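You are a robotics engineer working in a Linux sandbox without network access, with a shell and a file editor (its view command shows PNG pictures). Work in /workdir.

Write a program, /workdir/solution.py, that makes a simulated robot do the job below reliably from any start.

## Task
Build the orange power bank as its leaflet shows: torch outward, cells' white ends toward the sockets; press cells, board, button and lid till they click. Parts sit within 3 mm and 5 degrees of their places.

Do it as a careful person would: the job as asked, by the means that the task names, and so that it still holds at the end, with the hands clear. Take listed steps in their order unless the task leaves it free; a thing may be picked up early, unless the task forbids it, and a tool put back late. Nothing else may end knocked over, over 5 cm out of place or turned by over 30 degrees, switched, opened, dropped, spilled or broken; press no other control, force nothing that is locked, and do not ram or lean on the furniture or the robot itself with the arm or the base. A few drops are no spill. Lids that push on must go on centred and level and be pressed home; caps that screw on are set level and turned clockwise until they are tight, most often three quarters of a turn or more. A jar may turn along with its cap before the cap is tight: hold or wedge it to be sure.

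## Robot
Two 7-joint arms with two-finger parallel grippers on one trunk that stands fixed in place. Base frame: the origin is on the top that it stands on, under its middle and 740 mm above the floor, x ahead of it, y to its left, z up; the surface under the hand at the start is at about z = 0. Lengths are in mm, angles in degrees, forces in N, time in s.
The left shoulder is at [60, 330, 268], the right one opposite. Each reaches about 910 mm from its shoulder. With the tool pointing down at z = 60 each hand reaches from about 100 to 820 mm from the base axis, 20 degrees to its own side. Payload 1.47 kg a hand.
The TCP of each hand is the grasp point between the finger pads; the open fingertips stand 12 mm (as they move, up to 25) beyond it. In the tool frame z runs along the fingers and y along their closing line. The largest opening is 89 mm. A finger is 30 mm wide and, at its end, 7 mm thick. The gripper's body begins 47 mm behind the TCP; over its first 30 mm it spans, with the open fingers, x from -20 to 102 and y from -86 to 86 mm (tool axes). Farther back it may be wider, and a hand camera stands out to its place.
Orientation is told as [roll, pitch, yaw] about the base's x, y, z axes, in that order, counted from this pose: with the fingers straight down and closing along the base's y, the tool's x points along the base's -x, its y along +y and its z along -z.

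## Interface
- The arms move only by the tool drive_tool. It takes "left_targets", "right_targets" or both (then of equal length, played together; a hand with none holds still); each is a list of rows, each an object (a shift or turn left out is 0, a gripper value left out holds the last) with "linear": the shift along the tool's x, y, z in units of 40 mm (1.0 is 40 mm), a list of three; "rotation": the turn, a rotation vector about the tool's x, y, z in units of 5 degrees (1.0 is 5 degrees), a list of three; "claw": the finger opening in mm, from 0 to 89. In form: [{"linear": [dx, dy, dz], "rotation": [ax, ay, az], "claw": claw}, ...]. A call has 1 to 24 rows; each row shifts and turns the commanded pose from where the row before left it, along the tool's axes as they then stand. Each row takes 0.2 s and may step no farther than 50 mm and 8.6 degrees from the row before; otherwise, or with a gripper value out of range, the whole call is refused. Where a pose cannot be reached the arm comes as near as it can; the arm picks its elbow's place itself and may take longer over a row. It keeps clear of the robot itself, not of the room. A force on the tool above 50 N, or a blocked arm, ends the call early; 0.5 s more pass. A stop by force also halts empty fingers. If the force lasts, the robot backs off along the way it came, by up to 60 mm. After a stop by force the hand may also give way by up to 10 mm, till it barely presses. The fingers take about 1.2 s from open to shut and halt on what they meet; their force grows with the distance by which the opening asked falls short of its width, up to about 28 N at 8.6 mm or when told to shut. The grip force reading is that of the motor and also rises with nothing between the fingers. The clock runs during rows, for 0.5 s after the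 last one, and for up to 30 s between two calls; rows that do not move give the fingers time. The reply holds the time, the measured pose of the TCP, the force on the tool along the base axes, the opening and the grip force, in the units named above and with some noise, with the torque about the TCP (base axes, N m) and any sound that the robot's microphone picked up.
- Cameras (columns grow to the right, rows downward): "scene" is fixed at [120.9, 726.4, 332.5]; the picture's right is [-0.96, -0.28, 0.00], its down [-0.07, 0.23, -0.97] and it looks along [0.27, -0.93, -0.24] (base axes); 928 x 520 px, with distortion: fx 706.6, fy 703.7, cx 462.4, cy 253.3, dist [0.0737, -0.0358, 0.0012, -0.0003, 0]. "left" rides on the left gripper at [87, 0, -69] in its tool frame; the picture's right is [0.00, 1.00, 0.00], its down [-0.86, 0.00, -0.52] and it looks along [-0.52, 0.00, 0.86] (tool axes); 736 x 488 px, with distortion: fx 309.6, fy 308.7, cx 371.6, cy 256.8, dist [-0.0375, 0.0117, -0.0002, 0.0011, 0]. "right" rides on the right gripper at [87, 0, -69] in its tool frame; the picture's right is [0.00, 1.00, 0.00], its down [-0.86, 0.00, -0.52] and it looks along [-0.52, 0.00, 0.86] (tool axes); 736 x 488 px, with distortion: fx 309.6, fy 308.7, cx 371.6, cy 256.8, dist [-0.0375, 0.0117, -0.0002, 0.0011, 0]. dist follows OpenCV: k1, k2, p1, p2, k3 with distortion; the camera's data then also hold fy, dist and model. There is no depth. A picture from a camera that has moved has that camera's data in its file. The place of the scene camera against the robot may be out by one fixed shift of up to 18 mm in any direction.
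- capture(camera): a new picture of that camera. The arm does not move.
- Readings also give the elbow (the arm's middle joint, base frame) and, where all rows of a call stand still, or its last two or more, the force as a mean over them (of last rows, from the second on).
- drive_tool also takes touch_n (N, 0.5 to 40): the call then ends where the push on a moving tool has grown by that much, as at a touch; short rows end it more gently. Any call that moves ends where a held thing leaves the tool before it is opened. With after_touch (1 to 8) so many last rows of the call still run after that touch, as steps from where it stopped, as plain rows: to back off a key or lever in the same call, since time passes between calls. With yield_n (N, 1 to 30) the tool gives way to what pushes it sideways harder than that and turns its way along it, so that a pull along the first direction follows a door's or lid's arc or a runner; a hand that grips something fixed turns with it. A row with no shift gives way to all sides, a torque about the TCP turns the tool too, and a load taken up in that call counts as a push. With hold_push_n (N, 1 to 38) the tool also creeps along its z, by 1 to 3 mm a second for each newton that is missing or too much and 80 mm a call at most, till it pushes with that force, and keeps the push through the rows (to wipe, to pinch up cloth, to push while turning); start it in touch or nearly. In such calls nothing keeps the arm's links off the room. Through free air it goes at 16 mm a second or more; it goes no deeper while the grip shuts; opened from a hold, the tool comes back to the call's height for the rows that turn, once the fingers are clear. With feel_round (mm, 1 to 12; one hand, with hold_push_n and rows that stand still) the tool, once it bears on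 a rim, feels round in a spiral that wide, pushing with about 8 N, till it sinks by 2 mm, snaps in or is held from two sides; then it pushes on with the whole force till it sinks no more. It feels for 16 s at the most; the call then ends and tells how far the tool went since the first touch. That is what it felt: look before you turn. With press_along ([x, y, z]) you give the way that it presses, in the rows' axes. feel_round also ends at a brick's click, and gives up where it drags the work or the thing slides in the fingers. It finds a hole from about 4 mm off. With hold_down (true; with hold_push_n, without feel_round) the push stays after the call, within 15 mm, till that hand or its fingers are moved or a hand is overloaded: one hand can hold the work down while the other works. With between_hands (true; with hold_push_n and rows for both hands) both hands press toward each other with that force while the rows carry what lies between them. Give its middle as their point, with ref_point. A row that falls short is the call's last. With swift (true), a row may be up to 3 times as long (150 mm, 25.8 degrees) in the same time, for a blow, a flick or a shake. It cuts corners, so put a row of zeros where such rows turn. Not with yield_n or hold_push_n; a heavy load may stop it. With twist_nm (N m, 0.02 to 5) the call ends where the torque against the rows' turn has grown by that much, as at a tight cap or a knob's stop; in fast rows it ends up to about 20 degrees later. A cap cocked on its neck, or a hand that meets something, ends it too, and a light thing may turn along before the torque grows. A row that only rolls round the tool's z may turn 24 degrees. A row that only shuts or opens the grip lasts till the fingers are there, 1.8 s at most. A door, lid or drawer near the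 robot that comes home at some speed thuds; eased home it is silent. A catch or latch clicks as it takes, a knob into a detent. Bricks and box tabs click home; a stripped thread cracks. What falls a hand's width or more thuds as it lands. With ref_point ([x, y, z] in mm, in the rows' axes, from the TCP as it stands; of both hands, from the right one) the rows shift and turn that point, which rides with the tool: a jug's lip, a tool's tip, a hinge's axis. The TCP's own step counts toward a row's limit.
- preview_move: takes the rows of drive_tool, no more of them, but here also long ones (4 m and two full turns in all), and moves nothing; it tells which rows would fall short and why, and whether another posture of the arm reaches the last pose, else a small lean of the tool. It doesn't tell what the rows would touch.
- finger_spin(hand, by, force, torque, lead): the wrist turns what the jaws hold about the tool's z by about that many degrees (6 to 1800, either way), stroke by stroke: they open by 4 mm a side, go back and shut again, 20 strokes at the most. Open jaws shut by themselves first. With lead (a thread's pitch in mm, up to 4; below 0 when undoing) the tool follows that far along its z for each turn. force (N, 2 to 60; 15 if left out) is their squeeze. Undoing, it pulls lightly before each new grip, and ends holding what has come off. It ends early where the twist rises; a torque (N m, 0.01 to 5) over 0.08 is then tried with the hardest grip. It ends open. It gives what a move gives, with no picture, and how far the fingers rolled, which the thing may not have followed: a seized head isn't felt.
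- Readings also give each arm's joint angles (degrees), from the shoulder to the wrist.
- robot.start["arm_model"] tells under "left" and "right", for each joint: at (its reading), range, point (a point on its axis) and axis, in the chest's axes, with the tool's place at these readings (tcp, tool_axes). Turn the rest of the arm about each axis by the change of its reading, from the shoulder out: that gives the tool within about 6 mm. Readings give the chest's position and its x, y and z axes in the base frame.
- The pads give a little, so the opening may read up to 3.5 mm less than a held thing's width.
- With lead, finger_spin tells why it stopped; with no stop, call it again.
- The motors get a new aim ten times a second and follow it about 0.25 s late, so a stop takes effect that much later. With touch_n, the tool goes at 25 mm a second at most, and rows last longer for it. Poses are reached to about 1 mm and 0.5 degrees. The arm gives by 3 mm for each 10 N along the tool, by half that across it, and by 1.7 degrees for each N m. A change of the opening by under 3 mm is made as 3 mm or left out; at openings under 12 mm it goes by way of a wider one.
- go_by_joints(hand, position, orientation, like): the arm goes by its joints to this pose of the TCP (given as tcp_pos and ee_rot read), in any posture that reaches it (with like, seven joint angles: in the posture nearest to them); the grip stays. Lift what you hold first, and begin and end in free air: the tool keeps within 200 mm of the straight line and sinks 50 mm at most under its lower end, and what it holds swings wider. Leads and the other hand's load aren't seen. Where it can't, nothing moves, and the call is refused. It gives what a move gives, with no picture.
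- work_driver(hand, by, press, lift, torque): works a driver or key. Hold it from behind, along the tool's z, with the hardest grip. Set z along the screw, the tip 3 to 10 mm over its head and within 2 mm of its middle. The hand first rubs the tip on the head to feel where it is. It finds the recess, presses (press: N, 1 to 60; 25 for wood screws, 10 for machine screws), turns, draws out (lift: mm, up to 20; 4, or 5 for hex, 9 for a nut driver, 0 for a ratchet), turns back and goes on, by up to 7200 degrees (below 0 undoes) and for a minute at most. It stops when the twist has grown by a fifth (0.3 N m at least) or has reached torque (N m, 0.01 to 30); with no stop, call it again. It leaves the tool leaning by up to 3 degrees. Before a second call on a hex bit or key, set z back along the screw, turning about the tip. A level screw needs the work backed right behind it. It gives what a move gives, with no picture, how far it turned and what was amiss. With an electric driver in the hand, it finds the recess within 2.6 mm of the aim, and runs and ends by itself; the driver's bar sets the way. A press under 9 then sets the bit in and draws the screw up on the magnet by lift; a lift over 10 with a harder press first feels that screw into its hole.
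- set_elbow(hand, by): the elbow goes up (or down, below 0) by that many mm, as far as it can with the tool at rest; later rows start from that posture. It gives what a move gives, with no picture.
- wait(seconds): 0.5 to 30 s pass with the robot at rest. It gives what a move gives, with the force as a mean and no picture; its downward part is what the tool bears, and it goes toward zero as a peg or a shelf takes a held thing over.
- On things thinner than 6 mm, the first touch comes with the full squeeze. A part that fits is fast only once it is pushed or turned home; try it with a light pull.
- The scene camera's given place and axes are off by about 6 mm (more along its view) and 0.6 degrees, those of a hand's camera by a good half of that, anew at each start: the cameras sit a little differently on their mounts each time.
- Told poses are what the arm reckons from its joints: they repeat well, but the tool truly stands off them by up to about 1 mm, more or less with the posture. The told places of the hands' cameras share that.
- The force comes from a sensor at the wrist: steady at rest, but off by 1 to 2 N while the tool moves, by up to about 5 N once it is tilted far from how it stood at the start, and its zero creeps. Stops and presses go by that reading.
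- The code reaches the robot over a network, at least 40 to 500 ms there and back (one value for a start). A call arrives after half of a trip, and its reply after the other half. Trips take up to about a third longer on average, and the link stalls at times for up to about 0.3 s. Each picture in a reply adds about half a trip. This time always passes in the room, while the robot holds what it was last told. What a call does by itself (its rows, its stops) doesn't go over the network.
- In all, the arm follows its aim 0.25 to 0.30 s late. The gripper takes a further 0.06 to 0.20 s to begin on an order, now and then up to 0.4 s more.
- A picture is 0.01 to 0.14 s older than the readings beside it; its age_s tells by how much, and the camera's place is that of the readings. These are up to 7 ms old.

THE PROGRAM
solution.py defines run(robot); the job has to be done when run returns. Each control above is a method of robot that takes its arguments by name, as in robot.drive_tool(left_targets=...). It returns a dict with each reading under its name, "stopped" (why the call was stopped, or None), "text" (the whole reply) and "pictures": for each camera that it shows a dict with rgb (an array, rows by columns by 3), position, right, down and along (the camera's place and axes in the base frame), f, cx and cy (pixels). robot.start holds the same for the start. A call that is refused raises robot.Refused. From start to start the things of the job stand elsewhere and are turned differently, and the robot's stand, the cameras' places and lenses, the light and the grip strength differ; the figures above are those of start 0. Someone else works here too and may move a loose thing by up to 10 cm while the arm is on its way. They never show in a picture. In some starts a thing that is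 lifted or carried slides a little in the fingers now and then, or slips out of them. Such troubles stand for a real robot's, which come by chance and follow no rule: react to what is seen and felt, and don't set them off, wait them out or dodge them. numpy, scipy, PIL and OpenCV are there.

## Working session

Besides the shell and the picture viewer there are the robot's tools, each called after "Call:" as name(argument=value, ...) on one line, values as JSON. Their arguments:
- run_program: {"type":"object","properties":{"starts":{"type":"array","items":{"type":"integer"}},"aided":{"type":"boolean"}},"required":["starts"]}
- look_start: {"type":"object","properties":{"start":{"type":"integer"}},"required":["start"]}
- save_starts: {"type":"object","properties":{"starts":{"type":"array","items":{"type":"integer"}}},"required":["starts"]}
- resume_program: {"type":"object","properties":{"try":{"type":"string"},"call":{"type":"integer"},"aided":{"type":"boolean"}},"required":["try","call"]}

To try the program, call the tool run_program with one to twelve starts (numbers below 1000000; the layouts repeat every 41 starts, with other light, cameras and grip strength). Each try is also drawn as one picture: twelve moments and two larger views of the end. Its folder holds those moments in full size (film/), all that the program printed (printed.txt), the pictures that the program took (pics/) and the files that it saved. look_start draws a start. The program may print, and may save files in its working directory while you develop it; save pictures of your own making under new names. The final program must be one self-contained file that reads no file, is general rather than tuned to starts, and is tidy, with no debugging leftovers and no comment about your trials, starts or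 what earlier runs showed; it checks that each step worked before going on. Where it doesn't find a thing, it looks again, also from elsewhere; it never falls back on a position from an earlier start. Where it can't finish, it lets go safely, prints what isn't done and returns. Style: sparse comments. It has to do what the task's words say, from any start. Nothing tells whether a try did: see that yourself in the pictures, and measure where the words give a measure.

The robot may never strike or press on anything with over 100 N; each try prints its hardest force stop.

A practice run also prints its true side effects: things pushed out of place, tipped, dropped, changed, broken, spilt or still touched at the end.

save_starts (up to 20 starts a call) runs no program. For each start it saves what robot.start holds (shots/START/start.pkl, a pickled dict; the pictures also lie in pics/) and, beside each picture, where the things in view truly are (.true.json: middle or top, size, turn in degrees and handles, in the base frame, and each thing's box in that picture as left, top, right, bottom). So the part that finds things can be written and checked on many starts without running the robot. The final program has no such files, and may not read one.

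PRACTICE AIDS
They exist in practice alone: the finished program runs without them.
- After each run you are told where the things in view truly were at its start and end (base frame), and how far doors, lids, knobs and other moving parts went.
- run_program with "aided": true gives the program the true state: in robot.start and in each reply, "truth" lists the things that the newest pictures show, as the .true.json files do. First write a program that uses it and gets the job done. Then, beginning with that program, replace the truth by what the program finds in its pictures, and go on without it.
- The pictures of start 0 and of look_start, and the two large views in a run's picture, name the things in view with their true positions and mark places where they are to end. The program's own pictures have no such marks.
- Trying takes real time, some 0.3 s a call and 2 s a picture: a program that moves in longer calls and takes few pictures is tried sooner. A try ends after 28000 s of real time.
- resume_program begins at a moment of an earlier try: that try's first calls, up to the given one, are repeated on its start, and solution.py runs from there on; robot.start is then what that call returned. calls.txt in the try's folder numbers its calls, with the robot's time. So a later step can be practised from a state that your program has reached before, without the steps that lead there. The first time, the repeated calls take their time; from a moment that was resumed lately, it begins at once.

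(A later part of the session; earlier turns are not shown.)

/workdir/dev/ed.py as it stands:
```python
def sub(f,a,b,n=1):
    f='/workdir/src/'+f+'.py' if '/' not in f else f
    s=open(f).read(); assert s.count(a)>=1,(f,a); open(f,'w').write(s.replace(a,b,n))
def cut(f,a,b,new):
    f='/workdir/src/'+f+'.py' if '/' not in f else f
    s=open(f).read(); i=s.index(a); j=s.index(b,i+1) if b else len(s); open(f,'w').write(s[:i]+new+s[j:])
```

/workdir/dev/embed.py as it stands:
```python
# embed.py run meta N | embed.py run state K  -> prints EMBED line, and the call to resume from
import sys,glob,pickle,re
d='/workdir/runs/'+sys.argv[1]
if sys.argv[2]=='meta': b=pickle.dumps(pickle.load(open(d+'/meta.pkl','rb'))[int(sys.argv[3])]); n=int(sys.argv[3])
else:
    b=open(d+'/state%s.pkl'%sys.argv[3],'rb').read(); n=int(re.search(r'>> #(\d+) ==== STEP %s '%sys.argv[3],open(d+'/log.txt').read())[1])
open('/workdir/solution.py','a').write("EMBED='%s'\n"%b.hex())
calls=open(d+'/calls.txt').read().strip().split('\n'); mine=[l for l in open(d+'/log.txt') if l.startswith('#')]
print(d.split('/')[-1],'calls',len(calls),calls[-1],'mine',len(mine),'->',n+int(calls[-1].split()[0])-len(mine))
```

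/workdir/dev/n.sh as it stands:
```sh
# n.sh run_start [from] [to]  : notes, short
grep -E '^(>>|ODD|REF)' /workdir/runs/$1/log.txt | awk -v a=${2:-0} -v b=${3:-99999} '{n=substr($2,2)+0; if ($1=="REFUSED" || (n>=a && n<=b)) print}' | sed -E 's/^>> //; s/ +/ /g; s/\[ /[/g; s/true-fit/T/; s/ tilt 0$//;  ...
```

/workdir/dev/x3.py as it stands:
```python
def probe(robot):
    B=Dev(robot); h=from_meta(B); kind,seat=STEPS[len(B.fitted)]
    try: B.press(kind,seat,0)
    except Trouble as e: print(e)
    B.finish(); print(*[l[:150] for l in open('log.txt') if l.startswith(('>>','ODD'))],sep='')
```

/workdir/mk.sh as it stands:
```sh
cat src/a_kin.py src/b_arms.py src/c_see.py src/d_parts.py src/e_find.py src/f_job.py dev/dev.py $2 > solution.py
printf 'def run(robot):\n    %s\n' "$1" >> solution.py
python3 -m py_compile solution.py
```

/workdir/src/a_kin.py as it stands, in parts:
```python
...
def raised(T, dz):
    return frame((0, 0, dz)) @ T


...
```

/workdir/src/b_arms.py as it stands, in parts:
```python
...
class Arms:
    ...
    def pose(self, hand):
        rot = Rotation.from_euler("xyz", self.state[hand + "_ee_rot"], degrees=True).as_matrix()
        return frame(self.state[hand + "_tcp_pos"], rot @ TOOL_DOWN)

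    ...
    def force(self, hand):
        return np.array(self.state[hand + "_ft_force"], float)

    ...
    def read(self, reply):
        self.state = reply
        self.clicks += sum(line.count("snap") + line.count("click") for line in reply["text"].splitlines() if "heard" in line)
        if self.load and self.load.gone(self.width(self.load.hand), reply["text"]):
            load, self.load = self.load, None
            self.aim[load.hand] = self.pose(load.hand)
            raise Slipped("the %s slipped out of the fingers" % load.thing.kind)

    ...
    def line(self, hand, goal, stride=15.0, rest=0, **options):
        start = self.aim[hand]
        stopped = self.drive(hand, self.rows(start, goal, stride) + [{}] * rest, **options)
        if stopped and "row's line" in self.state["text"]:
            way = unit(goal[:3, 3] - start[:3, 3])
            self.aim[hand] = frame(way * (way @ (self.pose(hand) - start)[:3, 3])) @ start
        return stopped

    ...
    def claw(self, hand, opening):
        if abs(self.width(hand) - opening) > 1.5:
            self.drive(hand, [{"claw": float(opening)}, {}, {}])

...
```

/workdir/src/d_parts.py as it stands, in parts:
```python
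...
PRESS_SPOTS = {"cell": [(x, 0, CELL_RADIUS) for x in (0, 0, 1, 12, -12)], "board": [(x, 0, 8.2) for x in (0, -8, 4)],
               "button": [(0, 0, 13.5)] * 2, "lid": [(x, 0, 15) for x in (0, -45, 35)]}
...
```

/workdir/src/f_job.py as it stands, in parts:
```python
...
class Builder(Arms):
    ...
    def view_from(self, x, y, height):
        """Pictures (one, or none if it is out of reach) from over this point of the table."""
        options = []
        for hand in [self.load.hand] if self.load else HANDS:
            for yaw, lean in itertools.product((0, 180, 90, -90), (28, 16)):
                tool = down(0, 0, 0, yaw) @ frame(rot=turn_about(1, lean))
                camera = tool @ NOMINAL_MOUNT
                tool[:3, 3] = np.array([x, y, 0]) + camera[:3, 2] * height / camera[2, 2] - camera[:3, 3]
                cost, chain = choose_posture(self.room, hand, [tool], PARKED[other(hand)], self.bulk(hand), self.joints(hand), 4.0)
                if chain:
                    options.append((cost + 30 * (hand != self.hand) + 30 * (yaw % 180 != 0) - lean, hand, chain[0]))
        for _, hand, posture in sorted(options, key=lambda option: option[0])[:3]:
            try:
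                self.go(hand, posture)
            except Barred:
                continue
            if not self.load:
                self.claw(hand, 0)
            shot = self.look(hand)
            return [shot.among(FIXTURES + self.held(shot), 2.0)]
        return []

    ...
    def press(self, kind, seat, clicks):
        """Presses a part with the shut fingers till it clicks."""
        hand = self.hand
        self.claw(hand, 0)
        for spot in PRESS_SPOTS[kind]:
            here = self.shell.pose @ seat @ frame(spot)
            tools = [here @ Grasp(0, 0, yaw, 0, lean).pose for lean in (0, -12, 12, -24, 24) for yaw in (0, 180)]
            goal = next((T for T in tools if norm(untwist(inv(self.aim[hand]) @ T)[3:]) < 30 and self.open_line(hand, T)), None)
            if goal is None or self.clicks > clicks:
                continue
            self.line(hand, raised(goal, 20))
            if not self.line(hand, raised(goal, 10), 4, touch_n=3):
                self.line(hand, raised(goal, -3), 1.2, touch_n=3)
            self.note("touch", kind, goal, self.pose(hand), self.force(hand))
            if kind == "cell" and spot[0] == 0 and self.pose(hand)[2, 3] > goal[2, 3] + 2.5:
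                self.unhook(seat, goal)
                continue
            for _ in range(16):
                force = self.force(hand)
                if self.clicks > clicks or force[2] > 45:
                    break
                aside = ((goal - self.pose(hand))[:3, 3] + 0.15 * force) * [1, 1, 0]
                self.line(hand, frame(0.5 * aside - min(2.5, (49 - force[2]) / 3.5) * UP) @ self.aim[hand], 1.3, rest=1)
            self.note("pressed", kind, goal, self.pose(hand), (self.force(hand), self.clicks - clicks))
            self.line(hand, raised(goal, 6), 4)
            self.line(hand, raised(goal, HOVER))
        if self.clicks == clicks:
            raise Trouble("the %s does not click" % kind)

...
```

Call:
resume_program(try="028_start6", call=340, aided=true)

```text
start 6: the program ran to its end; ended at 604 s after 109 calls; force stops 0; side effects: none; picture: runs/033_start6/film.png
truly, at the start (base frame, mm): orange bank shell middle [203.0, -122.0, 6.0], turned -138.0 degrees; white torch plate middle [252.0, -306.0, 15.0], turned -107.0 degrees; blue contact plate middle [241.0, -343.0, 15.0], turned -107.0 degrees; black socket plate middle [231.0, -379.0, 15.0], turned -107.0 degrees; grey foam pad middle [421.0, -204.0, 15.0], turned -94.0 degrees; grey foam pad middle [483.0, -208.0, 15.0], turned -94.0 degrees; green battery cell middle [335.0, 186.0, 9.0], turned -166.0 degrees; green battery cell middle [296.0, 121.0, 9.0], turned -111.0 degrees; green battery cell middle [370.0, 103.0, 11.0], turned -97.0 degrees; green battery cell middle [142.0, 78.0, 9.0], turned -132.0 degrees; red power board middle [344.0, -237.0, 17.0], turned -97.0 degrees; yellow push button middle [336.0, -367.0, 7.0], turned 28.0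 degrees; orange bank lid middle [441.0, 65.0, 7.0], turned -93.0 degrees; foam pad rest middle [452.0, -206.0, 7.0], turned -94.0 degrees; power board rest middle [344.0, -236.0, 7.0], turned -97.0 degrees; leaflet middle [619.0, -118.0, 133.0], turned -90.0 degrees
truly, at the end (base frame, mm): orange bank shell middle [207.0, -131.0, 6.0], turned -139.0 degrees; white torch plate middle [275.0, -72.0, 14.0], turned -139.0 degrees; blue contact plate middle [220.0, -120.0, 14.0], turned -139.0 degrees; black socket plate middle [140.0, -190.0, 14.0], turned -139.0 degrees; grey foam pad middle [421.0, -204.0, 15.0], turned -94.0 degrees; grey foam pad middle [483.0, -208.0, 15.0], turned -94.0 degrees; green battery cell middle [201.0, -152.0, 12.0], turned -139.0 degrees; green battery cell middle [240.0, -88.0, 12.0], turned -139.0 degrees; green battery cell middle [255.0, -105.0, 12.0], turned -139.0 degrees; green battery cell middle [186.0, -136.0, 12.0], turned -139.0 degrees; red power board middle [344.0, -237.0, 17.0], turned -97.0 degrees; yellow push button middle [336.0, -367.0, 7.0], turned 28.0 degrees; orange bank lid middle [441.0, 65.0, 7.0], turned -93.0 degrees; power board rest middle [344.0, -236.0, 7.0], turned -97.0 degrees; grey plate rest middle [242.0, -340.0, 5.0], turned -107.0 degrees; white cell rest middle [305.0, 45.0, 3.0], turned -90.0 degrees
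the cell does not click
>> #5 touch cell [ 0.19  0.54 -6.04 -0.    0.3   0.05] [-0.3  0.   0.8] 
>> #21 shell  [-0.3   0.21 -0.03 -0.    0.    0.02] 0.99 | true-fit [-0.   0.1 -0.8] -0 tilt 0
>> #21 check cell [-0.58 -0.07 -0.11  0.    0.63 -0.48] 0.98 | true-fit [-0.1 -0.2 -0.1] 0 tilt 9
>> #21 paint cell 0.86
>> #25 touch cell [ 0.36 -0.06  2.43 -0.    0.4   0.07] [-0.4 -0.1 -0.3] 
>> #41 pressed cell [-0.29  0.83 25.73 -2.   -0.09 -0.43] (array([-2.4,  4.2, 26.5]), 0) 
ODD #42 drive_tool left ['stopped in row 8 (left hand): the held thing left the tool; the commanded pose is now the measured one']
>> #47 touch cell [-0.68  0.15  2.93  0.    0.1  -0.03] [-0.4 -0.4  0.2] 
>> #63 pressed cell [-0.66  0.43 30.43 -0.4  -0.1  -0.03] (array([-1.5,  1. , 20.8]), 0) 
ODD #64 drive_tool left ['stopped in row 4 (left hand): the held thing left the tool; the commanded pose is now the measured one']
>> #69 touch cell [-0.93  0.43  2.93 -0.1  -0.    0.17] [-0.5  0.2 -0.1] 
>> #85 pressed cell [-0.4   1.03 24.03 -0.1  -0.1   0.17] (array([-1.8,  6.7, 30.9]), 0) 
ODD #86 drive_tool left ['stopped in row 5 (left hand): the held thing left the tool; the commanded pose is now the measured one']
>> #91 touch cell [-0.09 -0.07  3.33  0.1   0.1   0.17] [-0.4  0.   0.2] 
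>> #107 pressed cell [-0.43  0.16 27.13  0.   -0.1   0.17] (array([-1.7,  5. , 25.6]), 0) 
ODD #108 drive_tool left ['stopped in row 6 (left hand): the held thing left the tool; the commanded pose is now the measured one']
```

```bash
cd /workdir && python3 - <<'E'
exec(open('/workdir/dev/ed.py').read())
sub('f_job','''        self.claw(hand, 0)
        for spot in PRESS_SPOTS[kind]:
''','''        for spot in PRESS_SPOTS[kind]:
''')
sub('f_job','''                continue
            self.line(hand, raised(goal, 20))
''','''                continue
            self.claw(hand, 0)
            self.line(hand, raised(goal, 20))
''')
sub('f_job','if self.clicks > clicks or force[2] > 45:','if self.clicks > clicks or force[2] > 45 or self.pose(hand)[2, 3] < goal[2, 3] - 4.5:')
E
sh mk.sh 'probe(robot)' dev/x3.py; python3 dev/embed.py 028_start6 meta 341
```

```text
028_start6 calls 399 399 523.7 s drive_tool mine 399 -> 341
```

Call:
resume_program(try="028_start6", call=340, aided=true)

```text
start 6: the program ran to its end; ended at 487 s after 36 calls; force stops 0; side effects: none; picture: runs/034_start6/film.png
truly, at the start (base frame, mm): orange bank shell middle [203.0, -122.0, 6.0], turned -138.0 degrees; white torch plate middle [252.0, -306.0, 15.0], turned -107.0 degrees; blue contact plate middle [241.0, -343.0, 15.0], turned -107.0 degrees; black socket plate middle [231.0, -379.0, 15.0], turned -107.0 degrees; grey foam pad middle [421.0, -204.0, 15.0], turned -94.0 degrees; grey foam pad middle [483.0, -208.0, 15.0], turned -94.0 degrees; green battery cell middle [335.0, 186.0, 9.0], turned -166.0 degrees; green battery cell middle [296.0, 121.0, 9.0], turned -111.0 degrees; green battery cell middle [370.0, 103.0, 11.0], turned -97.0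 degrees; green battery cell middle [142.0, 78.0, 9.0], turned -132.0 degrees; red power board middle [344.0, -237.0, 17.0], turned -97.0 degrees; yellow push button middle [336.0, -367.0, 7.0], turned 28.0 degrees; orange bank lid middle [441.0, 65.0, 7.0], turned -93.0 degrees; foam pad rest middle [452.0, -206.0, 7.0], turned -94.0 degrees; power board rest middle [344.0, -236.0, 7.0], turned -97.0 degrees; leaflet middle [619.0, -118.0, 133.0], turned -90.0 degrees
truly, at the end (base frame, mm): orange bank shell middle [199.0, -123.0, 6.0], turned -139.0 degrees; white torch plate middle [267.0, -64.0, 14.0], turned -139.0 degrees; blue contact plate middle [212.0, -112.0, 14.0], turned -139.0 degrees; black socket plate middle [131.0, -182.0, 14.0], turned -139.0 degrees; grey foam pad middle [421.0, -204.0, 15.0], turned -94.0 degrees; grey foam pad middle [483.0, -208.0, 15.0], turned -94.0 degrees; green battery cell middle [192.0, -144.0, 12.0], turned -139.0 degrees; green battery cell middle [232.0, -80.0, 12.0], turned -139.0 degrees; green battery cell middle [246.0, -97.0, 12.0], turned -139.0 degrees; green battery cell middle [177.0, -127.0, 12.0], turned -139.0 degrees; red power board middle [344.0, -237.0, 17.0], turned -97.0 degrees; yellow push button middle [336.0, -367.0, 7.0], turned 28.0 degrees; orange bank lid middle [441.0, 65.0, 7.0], turned -93.0 degrees; power board rest middle [344.0, -236.0, 7.0], turned -97.0 degrees; grey plate rest middle [242.0, -340.0, 5.0], turned -107.0 degrees; white cell rest middle [305.0, 45.0, 3.0], turned -90.0 degrees
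>> #5 touch cell [ 0.31  0.25 -6.04 -0.    0.3   0.05] [-0.2 -0.4  0.2] 
>> #21 shell  [ 0.03  0.18 -0.07 -0.    0.01  0.01] 1.0 | true-fit [ 0.2  0.3 -0.7] -0 tilt 0
>> #21 check cell [-0.32  0.2  -0.08 -0.    0.74  0.13] 0.95 | true-fit [ 0.2  0.4 -0.1] -0 tilt 0
>> #21 paint cell 0.92
>> #26 touch cell [-0.    0.3   0.39 -0.1   0.3   0.06] [-0.4 -0.4  0.4] 
>> #31 pressed cell [-0.18  0.81  0.89 -0.5   0.1   0.06] (array([-1.2,  5.6, 20.6]), 1)
```

```bash
cd /workdir && sh mk.sh 'attempt(Dev(robot))' && cat > dev/sum.sh <<'E'
# sum.sh run : unusual notes of every start
for d in $(ls -d /workdir/runs/$1_* | sort -t t -k3 -n); do echo "== ${d##*/} $(tail -1 $d/printed.txt | cut -c1-80) ref:$(grep -c ^REF $d/log.txt) downs:$(grep -c ' down ' $d/log.txt) touches:$(grep -c '[0-9] touch ' $d/log.txt)"; grep -E '^ODD|^>> #[0-9]+ (SLIDE|slid|again|stock [0-9]+ (0|1 \{.[a-z])|plan (relay|shell))' $d/log.txt | sed -E 's/^>> //; s/ +/ /g' | cut -c1-150 | head -${H:-12}; done
E
```

```text
(no output)
```

Call:
run_program(starts=[0,3,5,8,10,11,12,14,15,16], aided=true)

```text
start 0: the program ran to its end; ended at 230 s after 199 calls; force stops 0; side effects: pb bridge is still touched; picture: runs/035_start0/film.png
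truly, at the start (base frame, mm): orange bank shell middle [265.0, -91.0, 6.0], turned -22.0 degrees; white torch plate middle [197.0, -272.0, 15.0], turned -84.0 degrees; blue contact plate middle [200.0, -310.0, 15.0], turned -84.0 degrees; black socket plate middle [204.0, -348.0, 15.0], turned -84.0 degrees; grey foam pad middle [414.0, -305.0, 15.0], turned -90.0 degrees; grey foam pad middle [476.0, -305.0, 15.0], turned -90.0 degrees; green battery cell middle [274.0, 172.0, 9.0], turned -159.0 degrees; green battery cell middle [124.0, -39.0, 9.0], turned 173.0 degrees; green battery cell middle [203.0, -30.0, 9.0], turned -18.0 degrees; green battery cell middle [360.0, 73.0, 9.0], turned -111.0 degrees; red power board middle [299.0, -207.0, 17.0], turned -82.0 degrees; yellow push button middle [342.0, -270.0, 7.0], turned -123.0 degrees; orange bank lid middle [449.0, -82.0, 7.0], turned -71.0 degrees; foam pad rest middle [445.0, -305.0, 7.0], turned -90.0 degrees; power board rest middle [299.0, -206.0, 7.0], turned -82.0 degrees; leaflet middle [615.0, -147.0, 133.0], turned -91.0 degrees
truly, at the end (base frame, mm): orange bank shell middle [264.0, -91.0, 6.0], turned -22.0 degrees; white torch plate middle [181.0, -57.0, 14.0], turned -22.0 degrees; blue contact plate middle [250.0, -82.0, 31.0], turned -22.0 degrees; black socket plate middle [204.0, -347.0, 15.0], turned -84.0 degrees; grey foam pad middle [414.0, -305.0, 15.0], turned -90.0 degrees; grey foam pad middle [476.0, -305.0, 15.0], turned -90.0 degrees; green battery cell middle [274.0, 172.0, 9.0], turned -159.0 degrees; green battery cell middle [124.0, -39.0, 9.0], turned 173.0 degrees; green battery cell middle [204.0, -27.0, 9.0], turned -18.0 degrees; green battery cell middle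 [360.0, 73.0, 9.0], turned -111.0 degrees; red power board middle [299.0, -207.0, 17.0], turned -82.0 degrees; yellow push button middle [342.0, -270.0, 7.0], turned -123.0 degrees; orange bank lid middle [449.0, -82.0, 7.0], turned -71.0 degrees; white cell rest middle [229.0, 46.0, 3.0], turned -105.0 degrees; power board rest middle [299.0, -206.0, 7.0], turned -82.0 degrees; grey plate rest middle [200.0, -310.0, 5.0], turned -84.0 degrees
TROUBLE the contact plate does not go into its place

start 3: the program ran to its end; ended at 852 s after 648 calls; force stops 0; side effects: none; picture: runs/035_start3/film.png
truly, at the start (base frame, mm): orange bank shell middle [236.0, -368.0, 6.0], turned 42.0 degrees; white torch plate middle [219.0, -506.0, 15.0], turned -103.0 degrees; blue contact plate middle [210.0, -543.0, 15.0], turned -103.0 degrees; black socket plate middle [202.0, -580.0, 15.0], turned -103.0 degrees; grey foam pad middle [364.0, -555.0, 15.0], turned -90.0 degrees; grey foam pad middle [426.0, -555.0, 15.0], turned -90.0 degrees; green battery cell middle [125.0, -145.0, 9.0], turned -57.0 degrees; green battery cell middle [81.0, -501.0, 9.0], turned 65.0 degrees; green battery cell middle [277.0, -89.0, 9.0], turned 140.0 degrees; green battery cell middle [434.0, -458.0, 9.0], turned -94.0 degrees; red power board middle [295.0, -539.0, 17.0], turned -93.0 degrees; yellow push button middle [214.0, -647.0, 7.0], turned -47.0 degrees; orange bank lid middle [372.0, -382.0, 7.0], turned -89.0 degrees; leaflet middle [569.0, 200.0, 133.0], turned -90.0 degrees; grey plate rest middle [210.0, -543.0, 5.0], turned -103.0 degrees; purple back cover middle [275.0, 200.0, 35.0], turned -90.0 degrees
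truly, at the end (base frame, mm): orange bank shell middle [242.0, -364.0, 6.0], turned 42.0 degrees; white torch plate middle [175.0, -425.0, 14.0], turned 42.0 degrees; blue contact plate middle [230.0, -376.0, 14.0], turned 42.0 degrees; black socket plate middle [309.0, -304.0, 14.0], turned 42.0 degrees; grey foam pad middle [203.0, -399.0, 23.0], turned 42.0 degrees; grey foam pad middle [257.0, -351.0, 23.0], turned 42.0 degrees; green battery cell middle [264.0, -360.0, 12.0], turned 42.0 degrees; green battery cell middle [249.0, -343.0, 12.0], turned 42.0 degrees; green battery cell middle [195.0, -392.0, 12.0], turned 42.0 degrees; green battery cell middle [210.0, -408.0, 12.0], turned 42.0 degrees; red power board middle [295.0, -317.0, 14.0], turned 43.0 degrees; yellow push button middle [289.0, -322.0, 21.0], turned -68.0 degrees; orange bank lid middle [242.0, -364.0, 20.0], turned 42.0 degrees; red scrap tray middle [330.0, 355.0, 10.0], turned -90.0 degrees; leaflet middle [569.0, 200.0, 133.0], turned -90.0 degrees; port board rest middle [215.0, 335.0, 7.0], turned -90.0 degrees
DONE

start 5: the program ran to its end; ended at 432 s after 271 calls; force stops 0; side effects: pb ports is still touched; picture: runs/035_start5/film.png
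truly, at the start (base frame, mm): orange bank shell middle [280.0, -376.0, 6.0], turned 149.0 degrees; white torch plate middle [246.0, -536.0, 15.0], turned -90.0 degrees; blue contact plate middle [246.0, -574.0, 15.0], turned -90.0 degrees; black socket plate middle [246.0, -612.0, 15.0], turned -90.0 degrees; grey foam pad middle [317.0, -684.0, 15.0], turned -87.0 degrees; grey foam pad middle [379.0, -682.0, 15.0], turned -87.0 degrees; green battery cell middle [141.0, -572.0, 9.0], turned -28.0 degrees; green battery cell middle [162.0, -245.0, 9.0], turned 4.0 degrees; green battery cell middle [456.0, -259.0, 9.0], turned 26.0 degrees; green battery cell middle [290.0, -152.0, 9.0], turned -151.0 degrees; red power board middle [335.0, -545.0, 17.0], turned -86.0 degrees; yellow push button middle [258.0, -658.0, 7.0], turned -84.0 degrees; orange bank lid middle [440.0, -470.0, 7.0], turned 81.0 degrees; grey plate rest middle [246.0, -574.0, 5.0], turned -90.0 degrees; purple back cover middle [325.0, 150.0, 35.0], turned -90.0 degrees; power board rest middle [335.0, -545.0, 7.0], turned -86.0 degrees
truly, at the end (base frame, mm): orange bank shell middle [281.0, -377.0, 6.0], turned 149.0 degrees; white torch plate middle [358.0, -423.0, 14.0], turned 149.0 degrees; blue contact plate middle [296.0, -385.0, 14.0], turned 149.0 degrees; black socket plate middle [203.0, -332.0, 30.0], turned 149.0 degrees; grey foam pad middle [317.0, -684.0, 15.0], turned -87.0 degrees; grey foam pad middle [379.0, -682.0, 15.0], turned -87.0 degrees; green battery cell middle [141.0, -572.0, 9.0], turned -28.0 degrees; green battery cell middle [162.0, -245.0, 9.0], turned 4.0 degrees; green battery cell middle [456.0, -259.0, 9.0], turned 26.0 degrees; green battery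 cell middle [290.0, -152.0, 9.0], turned -151.0 degrees; red power board middle [335.0, -545.0, 17.0], turned -86.0 degrees; yellow push button middle [258.0, -658.0, 7.0], turned -84.0 degrees; orange bank lid middle [440.0, -470.0, 7.0], turned 81.0 degrees; white cell rest middle [305.0, -255.0, 3.0], turned -90.0 degrees; grey plate rest middle [246.0, -574.0, 5.0], turned -90.0 degrees; power board rest middle [335.0, -545.0, 7.0], turned -86.0 degrees
TROUBLE the socket plate does not go into its place

start 8: the program ran to its end; ended at 432 s after 303 calls; force stops 0; side effects: pb ports is still touched; picture: runs/035_start8/film.png
truly, at the start (base frame, mm): orange bank shell middle [285.0, 93.0, 6.0], turned -180.0 degrees; white torch plate middle [183.0, -359.0, 15.0], turned -86.0 degrees; blue contact plate middle [186.0, -397.0, 15.0], turned -86.0 degrees; black socket plate middle [188.0, -435.0, 15.0], turned -86.0 degrees; grey foam pad middle [326.0, -493.0, 15.0], turned -85.0 degrees; grey foam pad middle [388.0, -487.0, 15.0], turned -85.0 degrees; green battery cell middle [253.0, -154.0, 9.0], turned -128.0 degrees; green battery cell middle [289.0, -217.0, 9.0], turned 169.0 degrees; green battery cell middle [453.0, -105.0, 9.0], turned 87.0 degrees; green battery cell middle [372.0, -192.0, 9.0], turned -19.0 degrees; red power board middle [396.0, -380.0, 17.0], turned -89.0 degrees; yellow push button middle [232.0, -224.0, 7.0], turned -120.0 degrees; orange bank lid middle [368.0, -290.0, 7.0], turned 173.0 degrees; foam pad rest middle [357.0, -490.0, 7.0], turned -85.0 degrees; power board rest middle [396.0, -379.0, 7.0], turned -89.0 degrees; leaflet middle [616.0, -237.0, 133.0], turned -90.0 degrees
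truly, at the end (base frame, mm): orange bank shell middle [281.0, 93.0, 6.0], turned -179.0 degrees; white torch plate middle [371.0, 94.0, 14.0], turned -179.0 degrees; blue contact plate middle [298.0, 94.0, 14.0], turned -179.0 degrees; black socket plate middle [191.0, 88.0, 32.0], turned -179.0 degrees; grey foam pad middle [326.0, -493.0, 15.0], turned -85.0 degrees; grey foam pad middle [388.0, -487.0, 15.0], turned -85.0 degrees; green battery cell middle [253.0, -154.0, 9.0], turned -128.0 degrees; green battery cell middle [289.0, -217.0, 9.0], turned 169.0 degrees; red power board middle [396.0, -380.0, 17.0], turned -89.0 degrees; yellow push button middle [232.0, -224.0, 7.0], turned -120.0 degrees; orange bank lid middle [368.0, -290.0, 7.0], turned 173.0 degrees; white cell rest middle [305.0, -55.0, 3.0], turned -90.0 degrees; clamped phone middle [329.0, 350.0, 19.0], turned -90.0 degrees; leaflet middle [619.0, 350.0, 133.0], turned -90.0 degrees
TROUBLE the socket plate does not go into its place

start 10: the program ran to its end; ended at 602 s after 366 calls; force stops 0; side effects: pb cell1 is still touched; picture: runs/035_start10/film.png
truly, at the start (base frame, mm): orange bank shell middle [277.0, -170.0, 6.0], turned 0.0 degrees; white torch plate middle [169.0, -250.0, 15.0], turned -63.0 degrees; blue contact plate middle [186.0, -284.0, 15.0], turned -63.0 degrees; black socket plate middle [203.0, -318.0, 15.0], turned -63.0 degrees; grey foam pad middle [411.0, -303.0, 15.0], turned -93.0 degrees; grey foam pad middle [473.0, -306.0, 15.0], turned -93.0 degrees; green battery cell middle [476.0, -74.0, 9.0], turned 108.0 degrees; green battery cell middle [219.0, 137.0, 9.0], turned 78.0 degrees; green battery cell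 middle [335.0, 158.0, 9.0], turned 86.0 degrees; green battery cell middle [149.0, 2.0, 9.0], turned 143.0 degrees; red power board middle [299.0, -256.0, 17.0], turned -120.0 degrees; yellow push button middle [370.0, -219.0, 7.0], turned 8.0 degrees; orange bank lid middle [415.0, -120.0, 7.0], turned -90.0 degrees; leaflet middle [619.0, -130.0, 133.0], turned -90.0 degrees; power board rest middle [300.0, -255.0, 7.0], turned -120.0 degrees; grey plate rest middle [186.0, -284.0, 5.0], turned -63.0 degrees
truly, at the end (base frame, mm): orange bank shell middle [280.0, -169.0, 6.0], turned -1.0 degrees; white torch plate middle [189.0, -167.0, 14.0], turned -2.0 degrees; blue contact plate middle [262.0, -168.0, 13.0], turned -2.0 degrees; black socket plate middle [370.0, -171.0, 14.0], turned -1.0 degrees; grey foam pad middle [411.0, -303.0, 15.0], turned -93.0 degrees; grey foam pad middle [473.0, -306.0, 15.0], turned -93.0 degrees; green battery cell middle [226.0, -156.0, 12.0], turned -1.0 degrees; green battery cell middle [286.0, -181.0, 32.0], turned 179.0 degrees; green battery cell middle [226.0, -178.0, 12.0], turned -1.0 degrees; green battery cell middle [299.0, -158.0, 12.0], turned -1.0 degrees; red power board middle [299.0, -256.0, 17.0], turned -120.0 degrees; yellow push button middle [370.0, -219.0, 7.0], turned 8.0 degrees; orange bank lid middle [415.0, -120.0, 7.0], turned -90.0 degrees; power board rest middle [300.0, -255.0, 7.0], turned -120.0 degrees; grey plate rest middle [186.0, -284.0, 5.0], turned -63.0 degrees; foam pad rest middle [442.0, -305.0, 7.0], turned -93.0 degrees
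TROUBLE the cell does not go into its place

start 11: the program ran to its end; ended at 606 s after 412 calls; force stops 0; side effects: pb cell1 is still touched; picture: runs/035_start11/film.png
truly, at the start (base frame, mm): orange bank shell middle [339.0, -119.0, 6.0], turned -96.0 degrees; white torch plate middle [203.0, -244.0, 15.0], turned -88.0 degrees; blue contact plate middle [204.0, -282.0, 15.0], turned -88.0 degrees; black socket plate middle [205.0, -320.0, 15.0], turned -88.0 degrees; grey foam pad middle [335.0, -361.0, 15.0], turned -98.0 degrees; grey foam pad middle [397.0, -369.0, 15.0], turned -98.0 degrees; green battery cell middle [232.0, -131.0, 9.0], turned -149.0 degrees; green battery cell middle [158.0, 24.0, 11.0], turned -140.0 degrees; green battery cell middle [255.0, -189.0, 9.0], turned 168.0 degrees; green battery cell middle [467.0, 86.0, 9.0], turned 86.0 degrees; red power board middle [350.0, -273.0, 17.0], turned -78.0 degrees; yellow push button middle [64.0, -243.0, 7.0], turned 11.0 degrees; orange bank lid middle [443.0, -162.0, 7.0], turned -97.0 degrees; foam pad rest middle [366.0, -365.0, 7.0], turned -98.0 degrees; leaflet middle [625.0, -142.0, 133.0], turned -90.0 degrees; power board rest middle [350.0, -272.0, 7.0], turned -78.0 degrees
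truly, at the end (base frame, mm): orange bank shell middle [336.0, -120.0, 6.0], turned -98.0 degrees; white torch plate middle [348.0, -30.0, 13.0], turned -98.0 degrees; blue contact plate middle [339.0, -103.0, 14.0], turned -97.0 degrees; black socket plate middle [325.0, -209.0, 13.0], turned -98.0 degrees; grey foam pad middle [335.0, -361.0, 15.0], turned -98.0 degrees; grey foam pad middle [397.0, -369.0, 15.0], turned -98.0 degrees; green battery cell middle [354.0, -68.0, 12.0], turned -98.0 degrees; green battery cell middle [346.0, -137.0, 27.0], turned -98.0 degrees; green battery cell middle [332.0, -65.0, 12.0], turned -98.0 degrees; green battery cell middle [323.0, -137.0, 12.0], turned -98.0 degrees; red power board middle [350.0, -273.0, 17.0], turned -78.0 degrees; yellow push button middle [64.0, -243.0, 7.0], turned 11.0 degrees; orange bank lid middle [443.0, -162.0, 7.0], turned -97.0 degrees; power board rest middle [350.0, -272.0, 7.0], turned -78.0 degrees; white cell rest middle [254.0, 43.0, 3.0], turned -74.0 degrees; grey plate rest middle [204.0, -281.0, 5.0], turned -88.0 degrees
TROUBLE the cell does not go into its place

start 12: the program ran to its end; ended at 691 s after 561 calls; force stops 0; side effects: none; picture: runs/035_start12/film.png
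truly, at the start (base frame, mm): orange bank shell middle [254.0, -65.0, 6.0], turned 2.0 degrees; white torch plate middle [237.0, -203.0, 15.0], turned -97.0 degrees; blue contact plate middle [233.0, -241.0, 15.0], turned -97.0 degrees; black socket plate middle [228.0, -278.0, 15.0], turned -97.0 degrees; grey foam pad middle [283.0, -380.0, 15.0], turned -76.0 degrees; grey foam pad middle [344.0, -365.0, 15.0], turned -76.0 degrees; green battery cell middle [356.0, 30.0, 9.0], turned 159.0 degrees; green battery cell middle [320.0, -155.0, 9.0], turned 46.0 degrees; green battery cell middle [61.0, 100.0, 9.0], turned -124.0 degrees; green battery cell middle [476.0, -101.0, 9.0], turned 113.0 degrees; red power board middle [344.0, -251.0, 17.0], turned -85.0 degrees; yellow push button middle [453.0, -265.0, 7.0], turned -56.0 degrees; orange bank lid middle [407.0, -104.0, 7.0], turned -92.0 degrees; power board rest middle [344.0, -250.0, 7.0], turned -85.0 degrees; foam pad rest middle [314.0, -372.0, 7.0], turned -76.0 degrees; white cell rest middle [211.0, 46.0, 3.0], turned -99.0 degrees
truly, at the end (base frame, mm): orange bank shell middle [254.0, -65.0, 6.0], turned 2.0 degrees; red power board middle [325.0, -62.0, 14.0], turned 4.0 degrees; yellow push button middle [317.0, -62.0, 21.0], turned 175.0 degrees; orange bank lid middle [254.0, -65.0, 20.0], turned 2.0 degrees; purple back cover middle [325.0, 450.0, 35.0], turned -90.0 degrees; leaflet middle [619.0, 450.0, 133.0], turned -90.0 degrees; clamped phone middle [329.0, 450.0, 19.0], turned -90.0 degrees; red scrap tray middle [380.0, 605.0, 10.0], turned -90.0 degrees; port board rest middle [265.0, 585.0, 7.0], turned -90.0 degrees
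DONE

start 14: the program ran to its end; ended at 746 s after 598 calls; force stops 0; side effects: none; picture: runs/035_start14/film.png
truly, at the start (base frame, mm): orange bank shell middle [302.0, -113.0, 6.0], turned -81.0 degrees; white torch plate middle [275.0, -258.0, 15.0], turned -92.0 degrees; blue contact plate middle [274.0, -296.0, 15.0], turned -92.0 degrees; black socket plate middle [273.0, -333.0, 15.0], turned -92.0 degrees; grey foam pad middle [410.0, -319.0, 15.0], turned -91.0 degrees; grey foam pad middle [472.0, -320.0, 15.0], turned -91.0 degrees; green battery cell middle [121.0, 38.0, 9.0], turned -146.0 degrees; green battery cell middle [443.0, -26.0, 9.0], turned 30.0 degrees; green battery cell middle [456.0, -162.0, 9.0], turned -53.0 degrees; green battery cell middle [130.0, -151.0, 9.0], turned 63.0 degrees; red power board middle [345.0, -281.0, 17.0], turned -90.0 degrees; yellow push button middle [236.0, -187.0, 7.0], turned 153.0 degrees; orange bank lid middle [313.0, 145.0, 7.0], turned -7.0 degrees; white cell rest middle [305.0, 45.0, 3.0], turned -90.0 degrees; foam pad rest middle [441.0, -319.0, 7.0], turned -91.0 degrees; power board rest middle [345.0, -280.0, 7.0], turned -90.0 degrees
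truly, at the end (base frame, mm): orange bank shell middle [301.0, -119.0, 6.0], turned -82.0 degrees; white torch plate middle [290.0, -29.0, 14.0], turned -82.0 degrees; blue contact plate middle [299.0, -101.0, 14.0], turned -82.0 degrees; grey foam pad middle [294.0, -66.0, 23.0], turned 98.0 degrees; green battery cell middle [315.0, -136.0, 12.0], turned -83.0 degrees; green battery cell middle [283.0, -67.0, 12.0], turned -82.0 degrees; green battery cell middle [305.0, -64.0, 12.0], turned -82.0 degrees; green battery cell middle [293.0, -139.0, 12.0], turned -82.0 degrees; yellow push button middle [309.0, -181.0, 21.0], turned -174.0 degrees; orange bank lid middle [301.0, -119.0, 20.0], turned -82.0 degrees; purple back cover middle [325.0, 450.0, 35.0], turned -90.0 degrees; leaflet middle [619.0, 450.0, 133.0], turned -90.0 degrees; clamped phone middle [329.0, 450.0, 19.0], turned -90.0 degrees; red scrap tray middle [380.0, 605.0, 10.0], turned -90.0 degrees; port board rest middle [265.0, 585.0, 7.0], turned -90.0 degrees
DONE

start 15: the program ran to its end; ended at 293 s after 218 calls; force stops 0; side effects: pb bridge is still touched; picture: runs/035_start15/film.png
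truly, at the start (base frame, mm): orange bank shell middle [125.0, -138.0, 6.0], turned -100.0 degrees; white torch plate middle [241.0, -241.0, 15.0], turned -90.0 degrees; blue contact plate middle [241.0, -279.0, 15.0], turned -90.0 degrees; black socket plate middle [241.0, -317.0, 15.0], turned -90.0 degrees; grey foam pad middle [324.0, -378.0, 15.0], turned -107.0 degrees; grey foam pad middle [384.0, -396.0, 15.0], turned -107.0 degrees; green battery cell middle [201.0, -22.0, 9.0], turned 83.0 degrees; green battery cell middle [231.0, -166.0, 9.0], turned -116.0 degrees; green battery cell middle [303.0, 133.0, 9.0], turned -50.0 degrees; green battery cell middle [372.0, -154.0, 9.0], turned 55.0 degrees; red power board middle [428.0, -259.0, 17.0], turned -120.0 degrees; yellow push button middle [149.0, -258.0, 7.0], turned 1.0 degrees; orange bank lid middle [405.0, -41.0, 7.0], turned 5.0 degrees; leaflet middle [620.0, -115.0, 133.0], turned -92.0 degrees; power board rest middle [429.0, -258.0, 7.0], turned -120.0 degrees; white cell rest middle [305.0, 45.0, 3.0], turned -90.0 degrees
truly, at the end (base frame, mm): orange bank shell middle [144.0, -138.0, 6.0], turned -85.0 degrees; white torch plate middle [136.0, -48.0, 14.0], turned -85.0 degrees; blue contact plate middle [146.0, -120.0, 30.0], turned -85.0 degrees; black socket plate middle [241.0, -317.0, 15.0], turned -90.0 degrees; grey foam pad middle [324.0, -378.0, 15.0], turned -107.0 degrees; grey foam pad middle [384.0, -396.0, 15.0], turned -107.0 degrees; green battery cell middle [201.0, -22.0, 9.0], turned 83.0 degrees; green battery cell middle [231.0, -166.0, 9.0], turned -116.0 degrees; green battery cell middle [372.0, -154.0, 9.0], turned 55.0 degrees; red power board middle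 [428.0, -259.0, 17.0], turned -120.0 degrees; yellow push button middle [149.0, -258.0, 7.0], turned 1.0 degrees; orange bank lid middle [405.0, -41.0, 7.0], turned 5.0 degrees; grey plate rest middle [241.0, -279.0, 5.0], turned -90.0 degrees; white cell rest middle [305.0, 45.0, 3.0], turned -90.0 degrees; power board rest middle [429.0, -258.0, 7.0], turned -120.0 degrees; foam pad rest middle [354.0, -387.0, 7.0], turned -107.0 degrees
TROUBLE the contact plate does not go into its place

start 16: the program ran to its end; ended at 354 s after 285 calls; force stops 0; side effects: pb ports is still touched; picture: runs/035_start16/film.png
truly, at the start (base frame, mm): orange bank shell middle [361.0, -339.0, 6.0], turned -100.0 degrees; white torch plate middle [147.0, -425.0, 15.0], turned -92.0 degrees; blue contact plate middle [145.0, -463.0, 15.0], turned -92.0 degrees; black socket plate middle [143.0, -501.0, 15.0], turned -92.0 degrees; grey foam pad middle [412.0, -515.0, 15.0], turned -94.0 degrees; grey foam pad middle [474.0, -519.0, 15.0], turned -94.0 degrees; green battery cell middle [271.0, -237.0, 9.0], turned -1.0 degrees; green battery cell middle [186.0, -354.0, 9.0], turned 31.0 degrees; green battery cell middle [163.0, -221.0, 9.0], turned -76.0 degrees; green battery cell middle [256.0, -60.0, 9.0], turned -26.0 degrees; red power board middle [237.0, -424.0, 17.0], turned -81.0 degrees; yellow push button middle [297.0, -549.0, 7.0], turned 133.0 degrees; orange bank lid middle [353.0, -626.0, 7.0], turned -12.0 degrees; white cell rest middle [305.0, -155.0, 3.0], turned -90.0 degrees; grey plate rest middle [145.0, -463.0, 5.0], turned -92.0 degrees; power board rest middle [237.0, -424.0, 7.0], turned -81.0 degrees
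truly, at the end (base frame, mm): orange bank shell middle [361.0, -340.0, 6.0], turned -100.0 degrees; white torch plate middle [377.0, -251.0, 14.0], turned -100.0 degrees; blue contact plate middle [364.0, -323.0, 14.0], turned -100.0 degrees; black socket plate middle [344.0, -428.0, 31.0], turned -100.0 degrees; grey foam pad middle [412.0, -515.0, 15.0], turned -94.0 degrees; grey foam pad middle [474.0, -519.0, 15.0], turned -94.0 degrees; green battery cell middle [271.0, -237.0, 9.0], turned -1.0 degrees; green battery cell middle [186.0, -354.0, 9.0], turned 31.0 degrees; green battery cell middle [163.0, -221.0, 9.0], turned -76.0 degrees; green battery cell middle [256.0, -60.0, 9.0], turned -26.0 degrees; red power board middle [237.0, -424.0, 17.0], turned -81.0 degrees; yellow push button middle [297.0, -549.0, 7.0], turned 133.0 degrees; orange bank lid middle [353.0, -626.0, 7.0], turned -12.0 degrees; power board rest middle [237.0, -424.0, 7.0], turned -81.0 degrees; foam pad rest middle [443.0, -517.0, 7.0], turned -94.0 degrees; grey plate rest middle [145.0, -463.0, 5.0], turned -92.0 degrees
TROUBLE the socket plate does not go into its place
```

```bash
cd /workdir && H=7 sh dev/sum.sh 035; export W=118; for s in 0 15 16 8 5; do echo == $s; sh dev/n.sh 035_start$s | grep -v REF | tac | awk '/STEP/{print; exit} {print}' | tac | grep -vE 'STEP|shut' | awk '/down/{d++} d<3 || /down/' | sed -E 's/(contact|socket) plate //' | awk '/down/{printf "%s,%s,%s; ", $3,$4,$5; next} {print}'; echo; done
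```

```text
== 035_start0 TROUBLE the contact plate does not go into its place ref:0 downs:12 touches:0
ODD #32 preview_move left ["left hand would fall short: row 3, 4 (row 3: the arm would meet the robot's body; short by 8.0 mm and 0.0 degrees; no clea
ODD #75 preview_move left ["left hand would fall short: row 3, 4 (row 3: the arm would meet the robot's body; short by 7.0 mm and 0.0 degrees; no clea
== 035_start3 DONE ref:7 downs:17 touches:7
#113 SLIDE contact plate [0.31 0.66 2.6 0. ] w 2.4
#218 SLIDE cell [ 0.72 -0.49 4.05 0. ] w 17.5
#223 slid cell
#596 SLIDE lid [-2.88 0.91 0.36 0. ] w 51.1
#599 SLIDE lid [ 2.72 -0.26 0.58 0. ] w 46.9
#601 slid lid
#609 SLIDE lid [ 0.05 -0.52 2.69 0. ] w 46.5
== 035_start5 TROUBLE the socket plate does not go into its place ref:2 downs:16 touches:0
== 035_start8 TROUBLE the socket plate does not go into its place ref:2 downs:14 touches:0
ODD #34 preview_move left ["left hand would fall short: row 4 (row 4: the arm would meet the robot's body; short by 7.0 mm and 0.0 degrees; no clear p
#72 again the torch plate lies askew
#143 SLIDE contact plate [-0.78 -0.8 1.78 0. ] w 2.4
ODD #166 preview_move right ["right hand would fall short: row 4 (row 4: the arm would meet the robot's body; short by 6.0 mm and 0.0 degrees; no clea
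== 035_start10 TROUBLE the cell does not go into its place ref:0 downs:14 touches:3
ODD #28 preview_move left ['left hand would fall short: row 5 (row 5: the arm would meet the other arm; short by 7.0 mm and 0.0 degrees; no clear post
ODD #67 preview_move left ["left hand would fall short: row 4, 5 (row 4: the arm would meet the robot's body; short by 4.0 mm and 0.0 degrees; no clea
ODD #106 preview_move left ['left hand would fall short: row 5 (row 5: the arm would meet the other arm; short by 7.0 mm and 0.0 degrees; no clear pos
#291 again the cell is not where it was
== 035_start11 TROUBLE the cell does not go into its place ref:0 downs:18 touches:3
ODD #32 preview_move left ["left hand would fall short: row 4 (row 4: the arm would meet the robot's body; short by 3.0 mm and 0.0 degrees; no clear p
ODD #71 preview_move left ["left hand would fall short: row 3, 4 (row 3: the arm would meet the robot's body; short by 8.0 mm and 0.0 degrees; no clea
ODD #147 preview_move left ["left hand would fall short: row 5 (row 5: the arm would meet the robot's body; short by 4.0 mm and 0.0 degrees; no clear 
ODD #148 preview_move left ["left hand would fall short: row 5 (row 5: the arm would meet the robot's body; short by 11.0 mm and 0.0 degrees; no clear
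#201 SLIDE cell [-0.34 1.38 2.1 0. ] w 18.1
#296 SLIDE cell [-0.85 -2.41 -0. 0. ] w 18.1
#340 SLIDE cell [-2.96 0.1 -1.62 0. ] w 18.1
== 035_start12 DONE ref:0 downs:13 touches:7
== 035_start14 DONE ref:0 downs:16 touches:7
#187 slid cell
#223 again the cell is not where it was
#495 SLIDE pad [-1.96 -0.87 -0.53 0. ] w 36.0
ODD #526 drive_tool right ['stopped in row 3 (right hand): the held thing left the tool; the commanded pose is now the measured one']
== 035_start15 TROUBLE the contact plate does not go into its place ref:0 downs:12 touches:0
#22 plan shell 20 0 15 left cost 18 price 0 [ 124.07 -137.75] lift 0.0
ODD #96 preview_move left ["left hand would fall short: row 5 (row 5: the arm would meet the robot's body; short by 3.0 mm and 0.0 degrees; no clear p
== 035_start16 TROUBLE the socket plate does not go into its place ref:4 downs:15 touches:0
#99 SLIDE contact plate [-2.34 -0.05 2.41 0. ] w 2.4
== 0
#65 plan left cost 74 price 0 [201.8 -308.38] lift 0.0
ODD #75 preview_move left ["left hand would fall short: row 3, 4 (row 3: the arm would meet the robot's body; short by
#82 sight [1.24 -1.12 1.48 0 0 -0.61] 0.93 | T [-0.8 -0.3 -1.5] 1
#93 load [-0.02 0.5 0.05 1.1 0 0.01] 0.96 | T [-0.8 -1.4 -0.9] 0
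#93 shell [0.29 0.13 -0.18 0 -0.01 -0.03] 0.93 | T [-0.1 -0.4 -1.7] 0
#96 shell [-0.06 -0.33 0.16 0 -0.02 0 ] 0.92 | T [0.1 -0.1 -1.9] 0
[-0.27,0.68,-7.56; #104 shell [0.06 0.18 -0.02 0 -0.02 -0.02] 0.91 | T [0 -0.2 -1.8] 0
[-0.12,0.39,-8.78; #116 shell [-0.21 0.08 -0.08 -0.01 -0.01 0.01] 0.92 | T [0.1 -0.4 -1.8] 0
[-0.43,0.02,-8.86; [-0.28,0.82,-7.51; [0.19,0.33,-7.84; [0.16,0.4,-9.08; [-0.17,0.12,-8.62; [0.15,0.36,-8.75; [-0.23,0.28,-8.65; [-0.54,0.86,-9.12; [0.47,0.38,-8.97; 
== 15
#86 plan left cost 44 price 0 [241.05 -278.88] lift 0.0
ODD #96 preview_move left ["left hand would fall short: row 5 (row 5: the arm would meet the robot's body; short by 3.
#103 sight [0.31 -0.27 -0.53 0 0 0.58] 0.9 | T [0.2 0.2 0.4] -0
#114 load [0.01 -0.23 0.01 -0.03 0 0 ] 0.96 | T [0.9 0.2 -0.2] 0
#114 shell [-0.28 -0.51 0.04 0 -0.01 0 ] 0.97 | T [0.2 -0.2 -0.5] -0
#117 shell [0.21 0.27 -0.1 -0.01 0 -0.01] 0.97 | T [0 0 -0.4] -0
[0.32,0.69,-8.11; #127 shell [0.08 0.03 0.12 -0.01 0 -0.01] 0.97 | T [-0.1 0.1 -0.5] -0
[-0.03,0.91,-9.28; #135 shell [0 0.11 -0.04 0 0 -0.01] 0.96 | T [-0.2 0.1 -0.5] -0
[0.12,0.07,-9.12; [-0.19,0.49,-7.93; [0.07,-0.02,-8.03; [0.21,0.78,-9.3; [0.33,0.58,-9.28; [0.26,0.76,-9.37; [0.06,0.16,-9.32; [0.07,0.72,-9.25; [-0.13,0.48,-9.22; 
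== 16
#134 plan right cost 91 price 18 [142.32 -501.47] lift 0.0
#149 sight [-0.27 1.28 -0.11 0 0 -0.32] 0.99 | T [-0.6 0.2 0.2] 0
#159 load [0.01 -0.66 -0.76 -0.16 0.01 -0.01] 0.91 | T [0.6 0.9 1. ] 0
#159 shell [0.18 -0.25 0.16 0 0 0.06] 0.91 | T [0.3 0 -0.9] 0
#162 shell [0.18 0.13 0.07 0.01 0 -0.02] 0.97 | T [0.2 0.2 -1. ] 0
[-1.61,0.15,-8.26; #168 shell [0.09 0.06 -0.04 0.01 0 0 ] 0.93 | T [0.1 0.3 -0.9] 0
[-1.71,-0.42,-8.69; #178 shell [0.01 -0.06 0.07 0.01 0 0.02] 0.97 | T [0.2 0.3 -1. ] 0
[-1.78,-0.18,-8.5; [-2.09,0.03,-8.54; [-1.38,-0.25,-6.28; [-1.53,-0.07,-8.43; [-1.84,0.3,-8.56; [-1.89,0.11,-8.53; [-2.33,-0.16,-8.38; [-2.52,-0.1,-8.31; [-1.82,-0.29,-8.56; 
== 8
#160 plan right cost 108 price 0 [187.41 -434.75] lift 0.0
ODD #166 preview_move right ["right hand would fall short: row 4 (row 4: the arm would meet the robot's body; short by
#178 sight [0.54 0.59 -0.95 0 0 -0.67] 0.86 | T [0 0.2 1.1] 0
#191 load [0 -0.1 -0.69 -0.04 0 0 ] 0.85 | T [-0.7 -0.1 1.9] 0
#191 shell [-0.3 0.46 0.17 0 -0.01 0.02] 0.98 | T [-0.8 0.8 -0.6] 1
#194 shell [0.04 0.07 0.2 0 0 -0.03] 0.98 | T [-0.7 0.9 -0.8] 1
[-0.11,-0.42,-5.83; #204 shell [0.2 0.19 0.05 0 0 0.11] 0.98 | T [-0.5 0.1 -0.8] 1
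[-0.38,-0.4,-7.98; #212 shell [-0.04 0.13 -0.07 0 0 0 ] 0.98 | T [-0.6 0.2 -0.8] 1
[-0.62,-0.11,-8.35; [-0.19,0.2,-8.16; [-0.35,-0.11,-6.05; [-0.52,-0.28,-8.21; [-0.29,0.11,-8.38; [0.08,0.77,-8.07; [-0.11,0.09,-8.49; [-0.46,0.12,-8.25; [-0.73,-0.24,-8.04; 
== 5
#151 plan right cost 124 price 0 [246.29 -613.69] lift 0.0
#166 sight [-0.83 -0.11 -0.61 0 0 0.65] 0.88 | T [-0.2 0.8 0.4] 0
#179 load [-0.01 -0.31 -0.74 -0.13 0 0.01] 0.82 | T [0.2 0.9 0.3] 0
#179 shell [-0.16 1.97 0.16 0.01 0 -0.08] 0.91 | T [0.2 0.7 -0.3] 0
#182 shell [-0.05 -0.06 -0.22 0.02 0 0.02] 0.97 | T [0.1 0.7 -0.1] 0
[0.45,0.15,-9.88; #190 shell [0.01 -0.15 0.25 0.01 0 -0.03] 0.97 | T [0 0.6 -0.4] 0
[-0.24,0.04,-9.53; #198 shell [-0.06 0.03 0.05 0.01 0 0.02] 0.89 | T [0 0.6 -0.4] 0
[-0.19,-0.56,-9.48; [1.07,0.3,-9.97; [0.71,0.04,-7.67; [-0.73,-0.12,-9.87; [0.03,0.3,-9.79; [-0.18,-0.18,-9.83; [0.14,-0.51,-9.98; [-0.1,0.28,-9.91; [-0.16,-0.19,-9.79; 
```

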